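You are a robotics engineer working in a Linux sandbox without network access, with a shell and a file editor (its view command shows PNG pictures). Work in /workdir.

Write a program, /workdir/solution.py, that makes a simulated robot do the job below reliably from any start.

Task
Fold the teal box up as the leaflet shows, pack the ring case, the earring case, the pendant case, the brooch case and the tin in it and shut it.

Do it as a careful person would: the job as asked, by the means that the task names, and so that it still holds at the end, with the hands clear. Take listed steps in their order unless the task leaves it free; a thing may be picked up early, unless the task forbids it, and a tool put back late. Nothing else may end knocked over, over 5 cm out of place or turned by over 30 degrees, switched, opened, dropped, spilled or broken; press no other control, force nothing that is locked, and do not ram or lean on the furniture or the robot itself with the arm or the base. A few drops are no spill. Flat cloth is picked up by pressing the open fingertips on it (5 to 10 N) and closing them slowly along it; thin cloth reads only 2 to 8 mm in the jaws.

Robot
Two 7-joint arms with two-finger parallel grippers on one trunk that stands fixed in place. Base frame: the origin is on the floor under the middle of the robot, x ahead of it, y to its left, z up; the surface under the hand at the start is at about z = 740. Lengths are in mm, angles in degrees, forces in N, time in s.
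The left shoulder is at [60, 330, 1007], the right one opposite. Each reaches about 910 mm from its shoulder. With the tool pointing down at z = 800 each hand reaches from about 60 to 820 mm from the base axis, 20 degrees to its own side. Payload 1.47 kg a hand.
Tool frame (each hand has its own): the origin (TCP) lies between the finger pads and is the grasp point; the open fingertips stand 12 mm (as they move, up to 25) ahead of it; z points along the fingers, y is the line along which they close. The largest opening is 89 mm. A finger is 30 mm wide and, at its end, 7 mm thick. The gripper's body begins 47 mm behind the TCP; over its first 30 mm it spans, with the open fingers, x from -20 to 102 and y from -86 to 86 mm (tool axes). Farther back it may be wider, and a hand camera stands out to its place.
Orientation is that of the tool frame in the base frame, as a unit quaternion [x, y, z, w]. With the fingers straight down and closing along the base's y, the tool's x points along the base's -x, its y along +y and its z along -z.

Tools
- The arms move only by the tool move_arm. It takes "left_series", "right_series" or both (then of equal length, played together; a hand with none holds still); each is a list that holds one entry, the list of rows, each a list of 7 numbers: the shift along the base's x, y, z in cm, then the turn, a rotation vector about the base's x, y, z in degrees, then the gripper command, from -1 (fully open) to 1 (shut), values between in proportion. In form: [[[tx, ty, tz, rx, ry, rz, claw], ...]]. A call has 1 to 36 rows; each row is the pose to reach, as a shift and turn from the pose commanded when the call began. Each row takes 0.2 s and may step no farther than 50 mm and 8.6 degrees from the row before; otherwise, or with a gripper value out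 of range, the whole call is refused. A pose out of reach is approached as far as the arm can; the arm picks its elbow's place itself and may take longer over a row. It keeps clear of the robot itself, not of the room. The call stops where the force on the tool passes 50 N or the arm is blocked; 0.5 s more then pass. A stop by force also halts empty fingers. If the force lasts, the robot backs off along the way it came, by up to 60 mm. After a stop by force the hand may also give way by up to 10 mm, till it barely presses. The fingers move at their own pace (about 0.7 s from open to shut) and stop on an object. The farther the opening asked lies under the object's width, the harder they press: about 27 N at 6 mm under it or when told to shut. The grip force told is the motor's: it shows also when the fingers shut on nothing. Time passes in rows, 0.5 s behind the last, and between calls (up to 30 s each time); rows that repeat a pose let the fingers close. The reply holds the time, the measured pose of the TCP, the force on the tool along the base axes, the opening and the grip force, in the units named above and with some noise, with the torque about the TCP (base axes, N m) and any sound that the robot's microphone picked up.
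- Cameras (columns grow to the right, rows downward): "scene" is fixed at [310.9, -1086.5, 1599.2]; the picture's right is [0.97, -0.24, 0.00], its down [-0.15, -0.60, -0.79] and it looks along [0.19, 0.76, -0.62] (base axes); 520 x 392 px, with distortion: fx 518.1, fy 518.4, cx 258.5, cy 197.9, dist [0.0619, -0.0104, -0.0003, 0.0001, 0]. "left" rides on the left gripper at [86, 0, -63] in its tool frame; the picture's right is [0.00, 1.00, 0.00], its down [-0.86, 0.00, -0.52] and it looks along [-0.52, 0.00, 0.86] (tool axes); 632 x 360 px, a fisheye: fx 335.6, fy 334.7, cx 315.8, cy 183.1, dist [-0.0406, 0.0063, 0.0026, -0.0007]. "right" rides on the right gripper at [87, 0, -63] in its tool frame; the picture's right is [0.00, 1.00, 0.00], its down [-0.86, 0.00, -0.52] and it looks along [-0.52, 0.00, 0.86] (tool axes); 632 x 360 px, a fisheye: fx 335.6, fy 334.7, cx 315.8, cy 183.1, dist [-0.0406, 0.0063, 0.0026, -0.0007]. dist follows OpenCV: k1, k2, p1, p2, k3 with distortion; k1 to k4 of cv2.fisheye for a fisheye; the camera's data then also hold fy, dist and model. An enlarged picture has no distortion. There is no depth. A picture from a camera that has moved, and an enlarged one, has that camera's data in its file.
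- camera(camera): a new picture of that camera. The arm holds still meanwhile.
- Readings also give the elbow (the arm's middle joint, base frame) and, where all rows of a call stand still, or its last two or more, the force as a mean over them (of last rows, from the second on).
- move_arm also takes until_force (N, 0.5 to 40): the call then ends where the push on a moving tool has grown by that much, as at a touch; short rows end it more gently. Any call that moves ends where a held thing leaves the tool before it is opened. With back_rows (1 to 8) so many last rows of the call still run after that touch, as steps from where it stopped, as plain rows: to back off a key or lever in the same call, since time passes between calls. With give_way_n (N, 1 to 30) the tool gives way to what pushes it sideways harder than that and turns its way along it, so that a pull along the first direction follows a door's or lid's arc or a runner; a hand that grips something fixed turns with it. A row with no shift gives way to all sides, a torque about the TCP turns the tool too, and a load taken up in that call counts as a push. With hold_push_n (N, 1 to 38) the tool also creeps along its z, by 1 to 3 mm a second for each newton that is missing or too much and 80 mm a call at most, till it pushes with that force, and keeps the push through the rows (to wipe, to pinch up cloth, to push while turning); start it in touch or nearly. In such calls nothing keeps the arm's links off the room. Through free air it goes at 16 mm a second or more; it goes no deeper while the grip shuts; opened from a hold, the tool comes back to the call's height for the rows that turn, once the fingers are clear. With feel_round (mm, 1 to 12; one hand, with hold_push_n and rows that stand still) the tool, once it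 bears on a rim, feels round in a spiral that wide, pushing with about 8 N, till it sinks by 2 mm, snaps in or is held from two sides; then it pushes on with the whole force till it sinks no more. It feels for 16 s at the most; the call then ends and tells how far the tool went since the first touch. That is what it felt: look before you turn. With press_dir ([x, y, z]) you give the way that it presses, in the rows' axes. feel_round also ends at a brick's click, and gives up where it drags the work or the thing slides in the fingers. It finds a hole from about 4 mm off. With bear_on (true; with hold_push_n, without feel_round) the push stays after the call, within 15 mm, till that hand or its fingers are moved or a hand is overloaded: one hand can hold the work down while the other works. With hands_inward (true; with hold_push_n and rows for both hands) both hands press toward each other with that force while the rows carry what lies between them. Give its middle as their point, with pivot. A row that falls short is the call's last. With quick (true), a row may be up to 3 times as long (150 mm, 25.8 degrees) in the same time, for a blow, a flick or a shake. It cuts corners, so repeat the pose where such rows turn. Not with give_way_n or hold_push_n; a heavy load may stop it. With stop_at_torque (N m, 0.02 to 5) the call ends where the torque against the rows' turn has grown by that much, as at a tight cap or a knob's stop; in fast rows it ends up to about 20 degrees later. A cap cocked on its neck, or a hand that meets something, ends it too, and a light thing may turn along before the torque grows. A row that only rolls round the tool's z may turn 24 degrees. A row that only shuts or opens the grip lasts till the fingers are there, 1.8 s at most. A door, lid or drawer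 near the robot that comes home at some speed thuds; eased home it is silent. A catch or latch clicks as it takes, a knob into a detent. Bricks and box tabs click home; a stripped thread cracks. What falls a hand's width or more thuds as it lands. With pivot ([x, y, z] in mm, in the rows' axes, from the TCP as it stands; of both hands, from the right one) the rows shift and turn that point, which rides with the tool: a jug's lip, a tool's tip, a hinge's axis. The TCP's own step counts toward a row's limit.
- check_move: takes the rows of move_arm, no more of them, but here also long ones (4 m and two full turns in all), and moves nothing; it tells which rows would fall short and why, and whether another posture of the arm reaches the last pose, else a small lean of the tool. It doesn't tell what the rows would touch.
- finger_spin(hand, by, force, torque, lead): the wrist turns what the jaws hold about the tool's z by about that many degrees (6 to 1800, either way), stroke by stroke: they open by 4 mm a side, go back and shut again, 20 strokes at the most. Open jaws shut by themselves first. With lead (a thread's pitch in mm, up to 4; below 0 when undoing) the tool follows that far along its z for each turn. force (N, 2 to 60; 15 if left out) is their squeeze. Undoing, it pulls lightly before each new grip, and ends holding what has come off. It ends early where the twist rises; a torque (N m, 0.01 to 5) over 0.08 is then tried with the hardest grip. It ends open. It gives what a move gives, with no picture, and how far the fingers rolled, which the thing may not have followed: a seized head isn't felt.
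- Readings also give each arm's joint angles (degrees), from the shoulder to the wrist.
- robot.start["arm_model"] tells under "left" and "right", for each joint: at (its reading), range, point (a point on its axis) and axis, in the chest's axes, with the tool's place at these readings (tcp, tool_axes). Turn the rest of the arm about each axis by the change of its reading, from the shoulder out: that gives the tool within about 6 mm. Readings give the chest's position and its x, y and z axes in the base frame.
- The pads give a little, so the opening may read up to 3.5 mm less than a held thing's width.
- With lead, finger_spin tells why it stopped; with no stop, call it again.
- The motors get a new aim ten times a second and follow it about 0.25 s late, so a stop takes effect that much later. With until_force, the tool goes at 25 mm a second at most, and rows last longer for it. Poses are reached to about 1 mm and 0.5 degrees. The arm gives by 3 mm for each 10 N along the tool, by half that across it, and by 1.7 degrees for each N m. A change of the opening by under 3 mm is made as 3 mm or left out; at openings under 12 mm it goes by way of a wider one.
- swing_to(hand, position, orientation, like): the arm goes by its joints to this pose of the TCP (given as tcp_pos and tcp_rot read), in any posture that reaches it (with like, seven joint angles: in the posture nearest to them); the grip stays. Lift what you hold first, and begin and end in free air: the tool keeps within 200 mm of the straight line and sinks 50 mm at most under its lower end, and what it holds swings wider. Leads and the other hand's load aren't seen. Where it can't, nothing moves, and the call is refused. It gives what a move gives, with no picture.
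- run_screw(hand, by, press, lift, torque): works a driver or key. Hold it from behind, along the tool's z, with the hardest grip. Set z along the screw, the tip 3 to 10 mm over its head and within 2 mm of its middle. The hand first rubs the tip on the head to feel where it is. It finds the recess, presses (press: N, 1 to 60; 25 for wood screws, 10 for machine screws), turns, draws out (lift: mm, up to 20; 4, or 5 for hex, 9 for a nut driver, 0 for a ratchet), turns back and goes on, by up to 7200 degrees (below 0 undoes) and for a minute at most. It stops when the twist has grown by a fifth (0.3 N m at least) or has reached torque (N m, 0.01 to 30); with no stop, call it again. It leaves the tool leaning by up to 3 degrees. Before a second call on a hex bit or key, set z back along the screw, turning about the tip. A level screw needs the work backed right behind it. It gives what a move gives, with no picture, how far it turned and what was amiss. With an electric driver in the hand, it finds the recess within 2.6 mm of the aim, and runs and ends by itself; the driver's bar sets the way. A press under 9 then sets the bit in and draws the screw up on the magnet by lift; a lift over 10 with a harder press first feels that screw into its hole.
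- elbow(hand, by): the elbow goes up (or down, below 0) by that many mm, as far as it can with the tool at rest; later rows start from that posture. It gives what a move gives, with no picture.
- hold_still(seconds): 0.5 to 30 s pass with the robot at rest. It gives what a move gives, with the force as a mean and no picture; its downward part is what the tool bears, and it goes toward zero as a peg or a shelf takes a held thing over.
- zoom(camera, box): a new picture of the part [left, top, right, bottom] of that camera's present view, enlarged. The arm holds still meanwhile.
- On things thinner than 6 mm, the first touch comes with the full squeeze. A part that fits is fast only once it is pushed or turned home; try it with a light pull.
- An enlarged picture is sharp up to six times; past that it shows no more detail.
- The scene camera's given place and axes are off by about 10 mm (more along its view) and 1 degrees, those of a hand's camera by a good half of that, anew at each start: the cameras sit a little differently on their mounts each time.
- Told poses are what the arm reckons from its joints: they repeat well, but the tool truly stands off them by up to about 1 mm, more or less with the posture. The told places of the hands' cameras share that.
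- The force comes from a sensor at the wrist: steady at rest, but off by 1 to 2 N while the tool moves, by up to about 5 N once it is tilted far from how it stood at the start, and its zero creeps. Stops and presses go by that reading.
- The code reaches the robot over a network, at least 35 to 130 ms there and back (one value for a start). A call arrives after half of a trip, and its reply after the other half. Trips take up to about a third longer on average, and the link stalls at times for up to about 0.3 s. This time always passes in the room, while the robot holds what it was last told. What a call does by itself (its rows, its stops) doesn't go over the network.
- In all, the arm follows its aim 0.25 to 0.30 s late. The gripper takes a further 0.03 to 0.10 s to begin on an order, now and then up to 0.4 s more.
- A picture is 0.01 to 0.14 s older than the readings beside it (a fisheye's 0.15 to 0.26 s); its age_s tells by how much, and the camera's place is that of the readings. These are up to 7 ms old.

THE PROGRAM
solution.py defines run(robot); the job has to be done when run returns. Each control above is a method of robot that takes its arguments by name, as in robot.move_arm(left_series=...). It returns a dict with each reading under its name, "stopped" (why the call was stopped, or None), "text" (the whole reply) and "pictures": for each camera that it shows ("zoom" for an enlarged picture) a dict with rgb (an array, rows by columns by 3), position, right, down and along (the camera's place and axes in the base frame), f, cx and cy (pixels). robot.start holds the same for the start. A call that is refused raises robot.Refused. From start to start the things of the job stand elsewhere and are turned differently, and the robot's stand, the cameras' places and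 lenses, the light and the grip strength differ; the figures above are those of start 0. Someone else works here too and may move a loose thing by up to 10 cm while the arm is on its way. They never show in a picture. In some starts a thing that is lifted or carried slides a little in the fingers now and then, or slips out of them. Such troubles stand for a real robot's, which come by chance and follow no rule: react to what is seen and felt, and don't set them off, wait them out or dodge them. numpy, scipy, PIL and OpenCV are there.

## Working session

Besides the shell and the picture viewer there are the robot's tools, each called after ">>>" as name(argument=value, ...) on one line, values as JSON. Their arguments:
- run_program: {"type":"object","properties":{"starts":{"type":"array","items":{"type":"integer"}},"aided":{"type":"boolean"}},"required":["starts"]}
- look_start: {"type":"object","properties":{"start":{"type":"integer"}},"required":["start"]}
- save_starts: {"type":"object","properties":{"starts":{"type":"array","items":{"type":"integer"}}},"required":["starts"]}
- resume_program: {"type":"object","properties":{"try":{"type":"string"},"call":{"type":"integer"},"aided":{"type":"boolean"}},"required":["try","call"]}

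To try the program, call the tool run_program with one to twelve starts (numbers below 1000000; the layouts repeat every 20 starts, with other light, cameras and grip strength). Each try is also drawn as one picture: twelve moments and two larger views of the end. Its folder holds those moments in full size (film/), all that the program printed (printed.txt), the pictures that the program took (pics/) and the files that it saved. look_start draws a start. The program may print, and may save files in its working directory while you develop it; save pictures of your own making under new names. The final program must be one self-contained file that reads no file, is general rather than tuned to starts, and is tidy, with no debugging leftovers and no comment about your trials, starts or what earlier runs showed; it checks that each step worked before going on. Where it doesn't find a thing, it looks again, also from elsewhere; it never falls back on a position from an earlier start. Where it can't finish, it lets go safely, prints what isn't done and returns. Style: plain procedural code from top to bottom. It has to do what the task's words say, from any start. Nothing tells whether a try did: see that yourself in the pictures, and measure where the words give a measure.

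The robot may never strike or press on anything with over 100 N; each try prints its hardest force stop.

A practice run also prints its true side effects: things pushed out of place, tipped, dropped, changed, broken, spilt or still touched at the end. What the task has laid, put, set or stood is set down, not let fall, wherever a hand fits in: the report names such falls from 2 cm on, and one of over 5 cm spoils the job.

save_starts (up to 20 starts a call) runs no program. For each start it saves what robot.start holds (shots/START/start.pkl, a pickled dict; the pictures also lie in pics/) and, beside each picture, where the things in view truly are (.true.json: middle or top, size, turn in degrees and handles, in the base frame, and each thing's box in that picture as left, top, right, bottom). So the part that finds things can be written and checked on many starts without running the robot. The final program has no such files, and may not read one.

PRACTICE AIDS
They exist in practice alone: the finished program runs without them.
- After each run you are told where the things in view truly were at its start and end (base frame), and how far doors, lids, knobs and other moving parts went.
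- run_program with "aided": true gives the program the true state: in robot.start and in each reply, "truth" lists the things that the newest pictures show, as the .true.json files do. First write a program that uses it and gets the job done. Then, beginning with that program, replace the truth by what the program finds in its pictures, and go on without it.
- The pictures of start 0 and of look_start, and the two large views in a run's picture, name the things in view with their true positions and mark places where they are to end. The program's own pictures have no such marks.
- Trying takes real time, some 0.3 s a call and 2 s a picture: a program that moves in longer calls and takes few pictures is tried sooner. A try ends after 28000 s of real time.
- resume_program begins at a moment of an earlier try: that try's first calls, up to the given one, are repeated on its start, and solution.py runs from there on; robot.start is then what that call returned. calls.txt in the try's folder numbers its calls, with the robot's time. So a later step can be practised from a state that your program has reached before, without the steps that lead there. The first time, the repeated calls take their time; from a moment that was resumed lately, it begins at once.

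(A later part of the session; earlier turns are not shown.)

View /workdir/v/m.png

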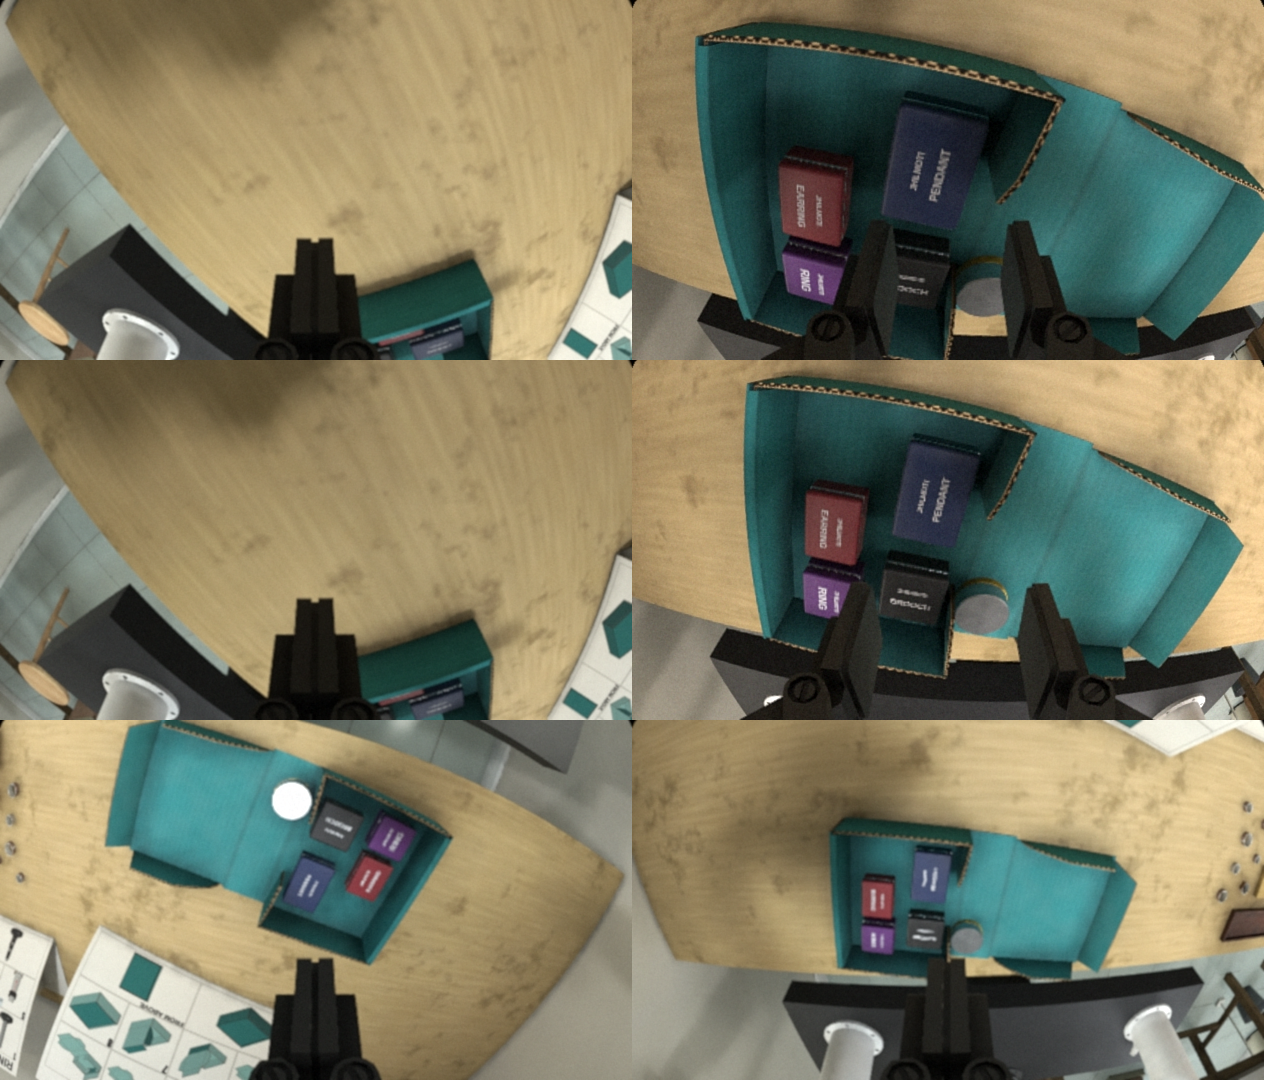

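```bash
cd /workdir && wc -l src/*.py && cat src/a_core.py src/b_box.py
```

```text
  193 src/a_core.py
   72 src/b_box.py
  337 src/c_vision.py
  175 src/d_hands.py
  281 src/e_fold.py
  332 src/f_pack.py
  109 src/g_run.py
 1499 total
"""Fold the teal mailer box, pack the four cases and the tin in it, and shut it.

Box frame: the origin lies on the table under the middle of the box's floor, u points
away from the robot, v toward the front wall, z up. The "front" hand is the one on the
front wall's side, the "back" hand the one on the lid's side.
Lengths are in mm, angles in degrees, forces in N.
"""
import cv2
import numpy as np
from scipy.ndimage import map_coordinates
from scipy.spatial.transform import Rotation
from scipy.stats import siegelslopes

SIDE = {"left": 1, "right": -1}
UP = np.array([0.0, 0.0, 1.0])
TABLE = 740.0
CELL = 4.0                  # size of a cell in maps of the table
CELLS = np.stack(np.meshgrid(np.arange(100, 1000, CELL), np.arange(-700, 700, CELL), TABLE, indexing="ij"), -1)[:, :, 0]
FULL_GAP = 88.9
REACH = (250.0, 685.0)      # span of wrist distances from the shoulder that work well

S = {}                      # what the program knows: aims, readings, the box's pose


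class Failed(Exception):
    """A step could not be done."""


# ---------------------------------------------------------------- geometry

def vec(*values):
    return np.array(values, float)


def unit(v):
    return np.asarray(v, float) / np.linalg.norm(v)


def cs(angle):
    return np.cos(np.radians(angle)), np.sin(np.radians(angle))


def heading(angle):
    return vec(*cs(angle), 0)


def bearing(v):
    return np.degrees(np.arctan2(v[1], v[0]))


def wrap(angle):
    return (angle + 180) % 360 - 180


def turn(rotvec):
    return Rotation.from_rotvec(rotvec, degrees=True).as_matrix()


def frame(z, x):
    """Tool axes with the fingers along z and the camera on the side of x."""
    z = unit(z)
    x = unit(np.asarray(x, float) - z * np.dot(x, z))
    return np.column_stack([x, np.cross(z, x), z])


def other(hand):
    return "right" if hand == "left" else "left"


def shoulder(hand):
    return vec(60, 330 * SIDE[hand], 1007)


def stretch(hand, point, fingers):
    """Distance from the shoulder to the wrist with the fingertips at that point."""
    return np.linalg.norm(point - 272 * fingers - shoulder(hand), axis=-1)


def finger_length(gap):
    """How far the fingertips stand ahead of the TCP at this opening."""
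    return np.sqrt(55 ** 2 - (gap / 2 - 8.6) ** 2) - 30


# ---------------------------------------------------------------- moving

def command(name, **arguments):
    try:
        reply = getattr(S["robot"], name)(**arguments)
    except S["robot"].Refused as refusal:
        raise Failed(f"the robot refused: {refusal}") from None
    if "left_tcp_pos" in reply:
        S["reply"] = reply
        S["heard"] += "".join(line for line in reply["text"].splitlines() if "heard" in line)
    return reply


def measured(hand):
    reply = S["reply"]
    return vec(*reply[hand + "_tcp_pos"]), Rotation.from_quat(reply[hand + "_tcp_rot"]).as_matrix()


def opening(hand):
    return S["reply"][hand + "_finger_gap"]


def raw_force(hand):
    reply = S["reply"]
    return vec(*reply.get(hand + "_mean force", reply[hand + "_contact_force"]))


def rows_along(paths, step):
    """Cut paths of (position, axes, gap) waypoints into rows, equally many for each hand."""
    rows = {hand: [] for hand in paths}
    last = {hand: S["aim"][hand] for hand in paths}
    for waypoints in zip(*paths.values()):
        count, legs = 1, {}
        for hand, waypoint in zip(paths, waypoints):
            p0, R0, gap0 = last[hand]
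            p, R, gap = last[hand] = tuple(a if b is None else b for a, b in zip(last[hand], waypoint))
            spin = Rotation.from_matrix(R @ R0.T).as_rotvec(degrees=True)
            legs[hand] = p0, R0, gap0, p - p0, spin, gap - gap0
            count = max(count, np.linalg.norm(p - p0) / step, np.linalg.norm(spin) / 7, abs(gap - gap0) / 20)
        count = int(np.ceil(count - 1e-6))
        for hand, (p0, R0, gap0, shift, spin, widen) in legs.items():
            for k in np.arange(1, count + 1) / count:
                rows[hand].append((p0 + k * shift, turn(k * spin) @ R0, gap0 + k * widen))
    return {hand: series + series[-1:] * 2 for hand, series in rows.items()}


def ran_through(reply, moved):
    """Whether a move came to its end. If not, the aims are where the hands now stand."""
    short = "out of reach" in reply["text"]
    for hand in SIDE if reply["stopped"] else moved if short else ():
        S["aim"][hand] = (*measured(hand), S["aim"][hand][2])
    if short:
        raise Failed("a pose was out of reach")
    if not reply["stopped"]:
        return True
    if "passed its limit" in reply["stopped"] or "blocked" in reply["stopped"]:
        raise Failed("the arm ran into something")
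    for hand in S["load"].keys() - moved:       # a stop takes the load off a hand that holds the box down
        bear(hand, S["load"][hand])
    return False


def move_hands(paths, step=15, **options):
    """Follow the paths and come to rest. Returns True if the move ran to its end."""
    rows = rows_along(paths, step)
    count = len(next(iter(rows.values())))
    for first in range(0, count, 36):
        series = {}
        for hand in paths:
            p0, R0, _ = S["aim"][hand]
            series[hand + "_series"] = [[
                [*((p - p0) / 10).tolist(), *Rotation.from_matrix(R @ R0.T).as_rotvec(degrees=True).tolist(),
                 float(np.clip(1 - 2 * gap / FULL_GAP, -1, 1))] for p, R, gap in rows[hand][first:first + 36]]]
        reply = command("move_arm", **series, **options)
        S["aim"].update({hand: rows[hand][first:first + 36][-1] for hand in paths})
        if not ran_through(reply, paths.keys()):
            return False
    return True


def move(hand, *waypoints, **options):
    return move_hands({hand: waypoints}, **options)


def shift(hand, by, **options):
    return move(hand, (S["aim"][hand][0] + by, None, None), **options)


def set_gap(hand, gap):
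    move(hand, (None, None, gap), *[(None, None, None)] * 2)


def tare(hand):
    """With the hand at rest in free air: take its pose as the aim and its force as zero."""
    if np.linalg.norm(measured(hand)[0] - S["aim"][hand][0]) > 1.5:
        S["aim"][hand] = (*measured(hand), S["aim"][hand][2])
    S["zero"][hand] = raw_force(hand)


def swing(hand, position, axes):
    """Go there by the joints, with the elbow up and the wrist's roll inside its range."""
    out = position - 200 * axes[:, 2] - shoulder(hand)
    extra = np.hypot(*out[:2]) - 450
    roll = np.clip(wrap(bearing(axes[:, 0]) - bearing(out)), -170, 170)
    like = [-SIDE[hand] * bearing(out), 0.2 * extra, 0, 115 - 0.22 * extra, 0, 65, SIDE[hand] * roll]
    reply = command("swing_to", hand=hand, position=position.tolist(),
                    orientation=Rotation.from_matrix(axes).as_quat().tolist(), like=[float(q) for q in like])
    S["aim"][hand] = (position, axes, S["aim"][hand][2])
    return ran_through(reply, {hand})

# ---------------------------------------------------------------- the box

CARD = 3.0
WALL = 58.0                 # height of the walls, between creases
LID_HINGE = -139.6          # v of the creases behind the floor, with the blank flat
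FLAP_HINGE = -292.7


def both_sides(half):
    return half + [(-u, v) for u, v in half[::-1]]


# name: (the panel it hangs on, way from its crease to its free edge, outline starting on the crease)
PANELS = {
    "floor": (None, (0, 0), both_sides([(101.5, -81.5), (101.5, 81.5)])),
    "front wall": ("floor", (0, 1), both_sides([(101.5, 81.5), (101.5, 139.8)])),
    "wall top": ("front wall", (0, 1), both_sides([(98, 139.8), (98, 146.5)])),
    "inner wall": ("wall top", (0, 1), both_sides([(98, 146.5), (95, 203.5), (73, 203.5), (71, 206), (39, 206), (37, 203.5)])),
    "back wall": ("floor", (0, -1), both_sides([(101.5, -81.5), (101.5, LID_HINGE)])),
    "lid": ("back wall", (0, -1), both_sides([(97, LID_HINGE), (97, FLAP_HINGE)])),
    "flap": ("lid", (0, -1), both_sides([(92, FLAP_HINGE), (80.5, -342.5)])),
}
ENDS = {"far": 1, "near": -1}
for end, su in ENDS.items():
    PANELS[end + " side"] = ("floor", (su, 0), [
        (su * 101.5, -78.3), (su * 159.3, -78.3), (su * 159.3, 78.3), (su * 101.5, 78.3)])
    for wall, sv in (("front", 1), ("back", -1)):
        PANELS[f"{end} {wall} ear"] = (end + " side", (0, sv), [(su * u, sv * v) for u, v in (
            (104.5, 78.3), (157.5, 78.3), (157.5, 118), (148, 138), (104.5, 138))])
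    PANELS[end + " wing"] = ("lid", (su, 0), [(su * u, v) for u, v in (
        (97, -146.5), (105, -147.5), (118, -157.5), (130, -169.5), (139, -184.5), (147, -201.5), (147, -267), (97, -285))])


def panel_frames(angles):
    """For each panel the turn and shift that take it from the flat blank to its folded place."""
    frames = {"floor": (np.eye(3), np.zeros(3))}
    for name, (parent, out, outline) in list(PANELS.items())[1:]:
        R, shift_ = frames[parent]
        hinge = vec(*outline[0], CARD / 2)
        fold = turn(angles[name] * vec(out[1], -out[0], 0))
        frames[name] = R @ fold, R @ (hinge - fold @ hinge) + shift_
    return frames


def rim(outline, spacing):
    """Points along an outline, in the middle of the card's thickness."""
    corners = np.array([(u, v, CARD / 2) for u, v in outline])
    return np.vstack([np.linspace(a, b, int(np.linalg.norm(b - a) / spacing) + 1, endpoint=False)
                      for a, b in zip(corners, np.roll(corners, -1, axis=0))])


RIMS = {name: rim(outline, 7) for name, (_, _, outline) in PANELS.items()}


def box_axes(yaw):
    return np.column_stack([heading(yaw), heading(yaw + 90 * S["mirror"]), UP])


def to_base(point, pose=None):
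    x, y, yaw = S["box"] if pose is None else pose
    return np.asarray(point, float) @ box_axes(yaw).T + (x, y, TABLE)


def to_box(point):
    return (point - vec(*S["box"][:2], TABLE)) @ box_axes(S["box"][2])


def along(direction):
    """A direction of the box frame in the base frame."""
    return box_axes(S["box"][2]) @ direction
```

```bash
cd /workdir && cat src/c_vision.py
```

```text
# ---------------------------------------------------------------- seeing

TIP_FROM_CAMERA = vec(0, 18.2, 112)     # the end of the shut fingers, in a hand camera's axes

WOOD_HUE = 0.17 - 0.38j                 # a hue is log(red / green) + 1j * log(blue / green)
HUES = {"wood": 0, "teal": -0.75 + 0.35j, "ring case": 0.25 + 0.85j, "earring case": 0.55 + 0.38j,
        "pendant case": -0.28 + 0.68j, "brooch case": -0.15 + 0.33j, "tin": -0.42j}     # less the wood's
SIZES = {"ring case": (46, 46, 32), "earring case": (55, 42, 26), "pendant case": (70, 46, 26),
         "brooch case": (50, 50, 28), "tin": (47, 47, 24)}
TIN_LID = 8                             # below its yellow lid the tin mirrors the table


def colours(rgb):
    return cv2.GaussianBlur(rgb.astype(np.float32), (0, 0), 0.7).transpose(2, 0, 1)


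def grow(mask, radius):
    return cv2.dilate(mask.astype(np.uint8), cv2.getStructuringElement(cv2.MORPH_ELLIPSE, (2 * radius + 1,) * 2)) > 0


def distance_to(mask):
    return cv2.distanceTransform((~mask).astype(np.uint8), cv2.DIST_L2, cv2.DIST_MASK_PRECISE)


def read_picture(hand, picture):
    """Sort the pixels by colour. "edge" and "rim" are signed distances from the card's edge and from
    the bare ground's, in pictures of twice the size."""
    view = dict(picture, hand=hand, axes=np.column_stack([picture[key] for key in ("right", "down", "along")]))
    r, g, b = colours(cv2.resize(picture["rgb"], None, fx=2, fy=2, interpolation=cv2.INTER_CUBIC)).clip(0) + 3
    hue = np.log(r / g) + 1j * np.log(b / g)
    plain = (abs(hue - WOOD_HUE) < 0.2) & (g > 45)
    hue -= np.median(hue[plain].real) + 1j * np.median(hue[plain].imag) if plain.sum() > 5000 else WOOD_HUE
    kind = np.argmin([abs(hue - known) for known in HUES.values()], axis=0)
    masks = {name: kind == index for index, name in enumerate(HUES)}
    masks["wood"] &= (abs(hue) < 0.13) & (g > 35) & (g > 0.5 * cv2.dilate(g * masks["wood"], np.ones((41, 41))))
    teal = masks["teal"] = (hue.real < -0.4) & grow(~grow(~masks["teal"] | (hue.real > -0.6), 1), 5)
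    to_ground = distance_to(grow(~grow(~masks["wood"], 1), 6) & ~teal)
    view["edge"] = np.where(teal, 0.5 - to_ground, distance_to(teal) - 0.5) / 2
    view["edge"][to_ground > distance_to(~teal) + 2] = np.nan
    ground = ~grow(~grow(masks["wood"] | teal, 2), 2)
    blobs = cv2.connectedComponents(np.pad(np.uint8(~ground), 1, constant_values=1))[1]
    masks["brooch case"] &= (blobs != blobs[0, 0])[1:-1, 1:-1]
    view["rim"] = np.where(ground, distance_to(~ground) - 0.5, 0.5 - distance_to(ground)) / 2
    return {**view, **{name: mask[::2, ::2] for name, mask in masks.items()}}


def look(hand):
    return read_picture(hand, command("camera", camera=hand)["pictures"][hand])


def camera_pose(view, mount):
    """The camera's place and axes, put right by the shift and turn found for its mount."""
    return view["position"] + view["axes"] @ mount[:3], view["axes"] @ turn(mount[3:])


def project(view, points, mount=None):
    place, axes = camera_pose(view, S["mount"][view["hand"]] if mount is None else mount)
    x, y, z = np.moveaxis((points - place) @ axes, -1, 0)
    radius = np.hypot(x, y) + 1e-9
    angle = np.arctan2(radius, z)
    scale = angle * np.polyval([*view["dist"][::-1], 1], np.minimum(angle, 1.4) ** 2) / radius
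    return np.stack([view["cx"] + view["f"] * x * scale, view["cy"] + view["fy"] * y * scale], axis=-1)


def sample(image, pixels, outside=0.0):
    return map_coordinates(image, np.moveaxis(pixels, -1, 0)[::-1], float, order=1, cval=outside)


def panel_pixels(view, pose, angles, mount=None):
    """Each panel's rim in the picture, on the face that is turned to the camera."""
    faces = []
    for name, (R, shift_) in panel_frames(angles).items():
        points = to_base(RIMS[name] @ R.T + shift_, pose)
        normal = box_axes(pose[2]) @ R[:, 2]
        faces.append(points + normal * CARD / 2 * np.sign(normal @ (view["position"] - points[0])))
    return project(view, np.vstack(faces), mount)


def silhouette(view, pixels):
    mask = np.zeros(view["teal"].shape, np.uint8)
    for face in np.split(pixels, np.cumsum([len(points) for points in RIMS.values()])[:-1]):
        cv2.fillPoly(mask, [np.round(face * 8).astype(np.int32)], 1, shift=3)
    return mask > 0


def fingertip_pixel(views):
    """Where the shut fingers end in the pictures of one hand: they are what stays dark in all of them."""
    bright = np.max([colours(view["rgb"]).mean(axis=0) for view in views], axis=0)[160:300, 250:380]
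    dark = bright < np.median(bright[-10:, 50:80]) + 35
    top = np.flatnonzero(dark.sum(axis=1) < 18).max(initial=0) + 1
    return vec(250 + np.nonzero(dark[top + 4:top + 14])[1].mean(), 159.5 + top)


def fit_box(views, slack, tips=(), scales=(12, 6, 3, 2, 1, 1)):
    """Lay the model's outline on the card's edges in the pictures.

    Refines the box's pose and the folds named in slack (name: degrees that it may be off); with tips
    (for each hand a view and its fingertip's pixel) also the cameras' mounts.
    Returns the share of the visible outline that lies on an edge.
    """
    start = np.r_[S["box"], [S["angles"][name] for name in slack], S["mount"]["left"], S["mount"]["right"]]
    spread = np.r_[20, 20, 5, list(slack.values()), [5, 5, 5, 0.6, 0.6, 0.6] * len(tips)]

    def unpack(x):
        return x[:3], {**S["angles"], **dict(zip(slack, x[3:]))}, {"left": x[-12:-6], "right": x[-6:]}

    def outline(x):
        pose, angles, mounts = unpack(x)
        return [panel_pixels(view, pose, angles, mounts[view["hand"]]) for view in views]

    def misses(x, outer):
        mounts = unpack(x)[2]
        return np.concatenate(
            [project(view, view["position"] + view["axes"] @ TIP_FROM_CAMERA, mounts[view["hand"]]) - pixel
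             for view, pixel in tips] +
            [sample(view["edge"], 2 * pixels[chosen] + 0.5, np.nan)
             for view, pixels, chosen in zip(views, outline(x), outer)])

    x = start.copy()
    steps = np.eye(len(x))[:len(spread)] * np.clip(spread / 8, 0.1, 0.5)[:, None]
    steps[2] /= 3
    for scale in scales:
        outer = [sample(grow(~grow(silhouette(view, pixels), 2), 3), pixels) > 0.2
                 for view, pixels in zip(views, outline(x))]
        miss = misses(x, outer)
        slopes = np.column_stack([(misses(x + step, outer) - misses(x - step, outer)) / (2 * step.sum())
                                  for step in steps])
        seen = np.isfinite(miss + slopes.sum(axis=1))
        miss, slopes = miss[seen], slopes[seen]
        weights = 0.5 / (1 + (miss / scale) ** 2) ** 2
        weights[:2 * len(tips)] = 10
        x[:len(spread)] -= np.linalg.solve(slopes.T * weights @ slopes + np.diag(spread ** -2.0),
                                           slopes.T * weights @ miss + (x - start)[:len(spread)] / spread ** 2)
    S["box"], S["angles"], S["mount"] = unpack(x)
    return np.sum(abs(miss) < 2) / max(len(miss), 30)


def search_box(views, reach, turns):
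    """Coarse search round the present pose: for each turn the pose that puts most card on teal and least
    on wood, the best first."""
    points = np.vstack([(0.9 * RIMS[name][::4] + 0.1 * RIMS[name].mean(axis=0)) @ R.T + shift_
                        for name, (R, shift_) in panel_frames(S["angles"]).items()])
    span = np.arange(-reach, reach + 1, 12.0)
    shifts = vec(*[(x, y, 0) for x in span for y in span])
    best = []
    for yaw in S["box"][2] + turns:
        placed = to_base(points, (*S["box"][:2], yaw)) + shifts[:, None]
        score = sum(sample(view["teal"] - 2.0 * view["wood"], project(view, placed)).sum(axis=1) for view in views)
        best.append((score.max(), *(S["box"][:2] + shifts[score.argmax(), :2]), yaw))
    return vec(*sorted(best, reverse=True))[:, 1:]


def table_map(views, key, height=0.0):
    """In how many of the views each cell of the table shows this kind of pixel."""
    return sum(sample(view[key], project(view, CELLS + UP * height)) > 0.5 for view in views)


def find_blank(views):
    """Find the flat blank, and with it how the hand cameras sit on their mounts."""
    count, blobs, sizes, _ = cv2.connectedComponentsWithStats((table_map(views, "teal") > 0).astype(np.uint8))
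    if count < 2:
        return False
    blank = CELLS[blobs == 1 + sizes[1:, cv2.CC_STAT_AREA].argmax()]
    S["mirror"], S["box"] = 1, vec(*blank.mean(axis=0)[:2], 0)
    poses = search_box(views, 84, np.arange(0, 360, 8))
    fits = []
    for pose in poses[0], poses[abs(wrap(poses[:, 2] - poses[0, 2])) > 90][0]:
        S["mirror"] = 1 if abs(wrap(pose[2])) < 90 else -1
        S["box"] = vec(*pose[:2], wrap(2 * pose[2]) / 2)
        fits.append((fit_box(views, {}, scales=(20, 12, 8, 5)), S["mirror"], *S["box"]))
    S["mirror"], S["box"] = max(fits)[1], vec(*max(fits)[2:])
    own = [[view for view in views if view["hand"] == hand] for hand in SIDE]
    return fit_box(views, {}, [(group[0], fingertip_pixel(group)) for group in own]) > 0.7


def item_outline(name, size):
    """Points round a thing's foot and the outward normals there, as complex numbers."""
    if name == "tin":
        normals = np.exp(2j * np.pi * np.arange(24) / 24)
        return normals * size[0] / 2, normals
    normals = np.repeat([1, 1j, -1, -1j], 6)
    points = normals * (1 + 1j * np.tile(np.linspace(-0.75, 0.75, 6), 4))
    return (points.real * size[0] + 1j * points.imag * size[1]) / 2, normals


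def item_match(views, name, size, poses, floor, blur):
    """For each pose (x, y, yaw), in how many views' worth the thing's outline lies on the ground's rim."""
    points, normals = item_outline(name, size)
    spin = np.exp(1j * np.radians(poses[:, 2:]))
    points, normals = points * spin + poses[:, :1] + 1j * poses[:, 1:2], normals * spin
    total = 0
    for view in views:
        facing = ((complex(*view["position"][:2]) - points) / normals).real > 0
        heights = floor + np.where(facing, size[2] - TIN_LID if name == "tin" else 0, size[2])
        pixels = project(view, np.stack([points.real, points.imag, heights], axis=-1))
        total += np.mean(1 / (1 + (sample(view["rim"], 2 * pixels + 0.5, 99) / blur) ** 4), axis=1)
    return total


def ground_under(place):
    """The height of the table here, or of the card that lies on it."""
    return TABLE + CARD * (on_map(footprint(), place) > 0.5)


def find_item(views, name, size, where):
    """Look for a thing on the cells marked in where. Returns in how many views' worth its outline and
    its colour are seen, and its pose."""
    coloured = cv2.blur(np.float32(table_map(views, name, size[2]) * where), (7, 7))
    rest, starts, best = coloured.copy(), [S["items"][name]] if name in S["items"] else [], (0, None)
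    while len(starts) < 4 and rest.max() > 0.3:
        starts.append(vec(*CELLS[np.unravel_index(rest.argmax(), rest.shape)][:2], S["box"][2]))
        rest[np.linalg.norm(CELLS[..., :2] - starts[-1][:2], axis=-1) < 45] = 0
    for pose in starts:
        floor = ground_under(pose)
        for step, spin, turns, blur in ((6, 15, 6, 5), (2, 4, 4, 3), (0.6, 1.2, 4, 2))[pose is S["items"].get(name):]:
            turns *= name != "tin"
            poses = pose + np.mgrid[-4:5, -4:5, -turns:turns + 1].reshape(3, -1).T * (step, step, spin)
            match = item_match(views, name, size, poses, floor, blur)
            pose = poses[match.argmax()]
        score = min(match.max(), 2.5 * on_map(coloured, pose))
        if score > best[0]:
            best = score, pose
    return best


def footprint():
    """The cells of the table that the box covers."""
    mask = np.zeros(CELLS.shape[:2], np.uint8)
    for name, (R, shift_) in panel_frames(S["angles"]).items():
        cv2.fillPoly(mask, [cell_of(to_base(RIMS[name] @ R.T + shift_))[:, ::-1].round().astype(np.int32)], 1)
    return mask > 0


def cell_of(points):
    return (points[..., :2] - CELLS[0, 0, :2]) / CELL


def on_map(cells, points, outside=0.0):
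    """What a map of the table holds at these points."""
    return sample(cells, cell_of(np.asarray(points)[None])[..., ::-1], outside)[0]


def map_table(views):
    """Note where the table begins, where the five things lie, and which cells hold anything else."""
    wood, box = table_map(views, "wood") > 0, grow(footprint(), 2)
    _, blobs, sizes, _ = cv2.connectedComponentsWithStats(np.uint8(~grow(~wood & ~box, 3)))
    top = blobs == 1 + sizes[1:, cv2.CC_STAT_AREA].argmax()
    columns = np.flatnonzero(top.any(axis=0) & (abs(CELLS[0, :, 1]) < 450))
    slope, offset = siegelslopes(top.argmax(axis=0)[columns] - 3, columns)
    rows, columns = np.indices(top.shape)
    S["table"] = rows > slope * columns + offset
    for _ in SIZES:
        if len(find_items(views, [name for name in SIZES if name not in S["items"]], 1.2)) == 0:
            break
    strange = ~wood & ~box & (rows > slope * columns + offset + 2)
    blobs = cv2.connectedComponents(np.uint8(strange))[1]
    shadows = np.isin(blobs, blobs[item_cells(S["items"])]) & item_cells(S["items"], 50)
    S["clutter"] = strange & ~shadows & ~item_cells(S["items"], 22)


def item_cells(names, margin=0):
    """The cells of the table under these things."""
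    cells = np.zeros(CELLS.shape[:2], bool)
    for name in names:
        (x, y, yaw), size = S["items"][name], S["sizes"][name]
        offset = ((CELLS[..., 0] - x) + 1j * (CELLS[..., 1] - y)) / complex(*cs(yaw))
        cells |= (abs(offset.real) < size[0] / 2 + margin) & (abs(offset.imag) < size[1] / 2 + margin)
    return cells


def find_items(views, names, needed, reach=np.inf, tumbled=False):
    """Find these things, within reach of where they last lay. The black one comes last, since the
    shadows on the others look like it. Returns the names of those that were found."""
    found = []
    for name in sorted(names, key=lambda name: name == "brooch case"):
        where = S["table"] & ~item_cells(S["items"].keys() - {name}, 12)
        if name in S["items"]:
            where &= np.linalg.norm(CELLS[..., :2] - S["items"][name][:2], axis=-1) < reach
        a, b, c = SIZES[name]
        sizes = [(a, b, c), (a, c, b), (b, c, a)] if tumbled and name != "tin" else [S["sizes"][name]]
        (score, pose), size = max(((find_item(views, name, size, where), size) for size in sizes), key=lambda fit: fit[0][0])
        log('    item', name, round(score, 2), pose, size)
        if score > needed:
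            S["items"][name], S["sizes"][name] = pose, size
            found.append(name)
    return found


def agreement(views, pose, angles):
    """How many more teal pixels than wooden ones the box covers with these folds."""
    masks = [silhouette(view, panel_pixels(view, pose, angles)) for view in views]
    return sum(int(view["teal"][mask].sum()) - int(view["wood"][mask].sum()) for view, mask in zip(views, masks))


def follow_box(views):
    """Bring the box's pose and its loose folds up to date. Returns whether the model fits the pictures."""
    slack = {name: 4 for name, angle in S["angles"].items() if angle not in (0, 90)}
    box, angles = S["box"], S["angles"]

    def fit_from(pose):
        S["box"], S["angles"] = pose, angles
        share = fit_box(views, slack)
        return share, S["box"], S["angles"]

    share, *state = fit_from(box)
    if share < 0.62:
        S["box"], S["angles"] = box, angles
        for pose in search_box(views, 120, np.arange(-40, 41, 5))[:8]:
            found, *candidate = fit_from(pose)
            if found > share and agreement(views, *candidate) > agreement(views, *state):
                share, state = found, candidate
    log('    share', round(share, 2))
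    S["box"], S["angles"] = state if share > 0.5 else (box, angles)
    for name in S["packed"]:
        x, y, yaw = S["items"][name]
        S["items"][name] = vec(*to_base(vec(x - box[0], y - box[1], 0) @ box_axes(box[2]))[:2], yaw + S["box"][2] - box[2])
    return share > 0.5


def locate(options=()):
    """Look at the box with both hands' cameras. Options are ways that it may now be folded; of those
    that fit the pictures, the one nearest to what is expected is taken."""
    views = [look(hand) for hand in SIDE]
    if options:
        expected = S["angles"]
        S["angles"] = max((expected | option for option in [{}, *options]), key=lambda angles: (
            agreement(views, S["box"], angles) - 15 * sum(abs(angles[name] - expected[name]) for name in angles)))
    if follow_box(views):
        return views
    free = [hand for hand in SIDE if hand not in S["load"] and tip(hand)[2] > 100]
    for hand in free:
        shift(hand, 120 * UP, step=35)
        views.append(look(hand))
        shift(hand, -120 * UP, step=35)
    if not follow_box(views) and len(free) == 2:
        raise Failed("the box was lost from sight")
    return views
```

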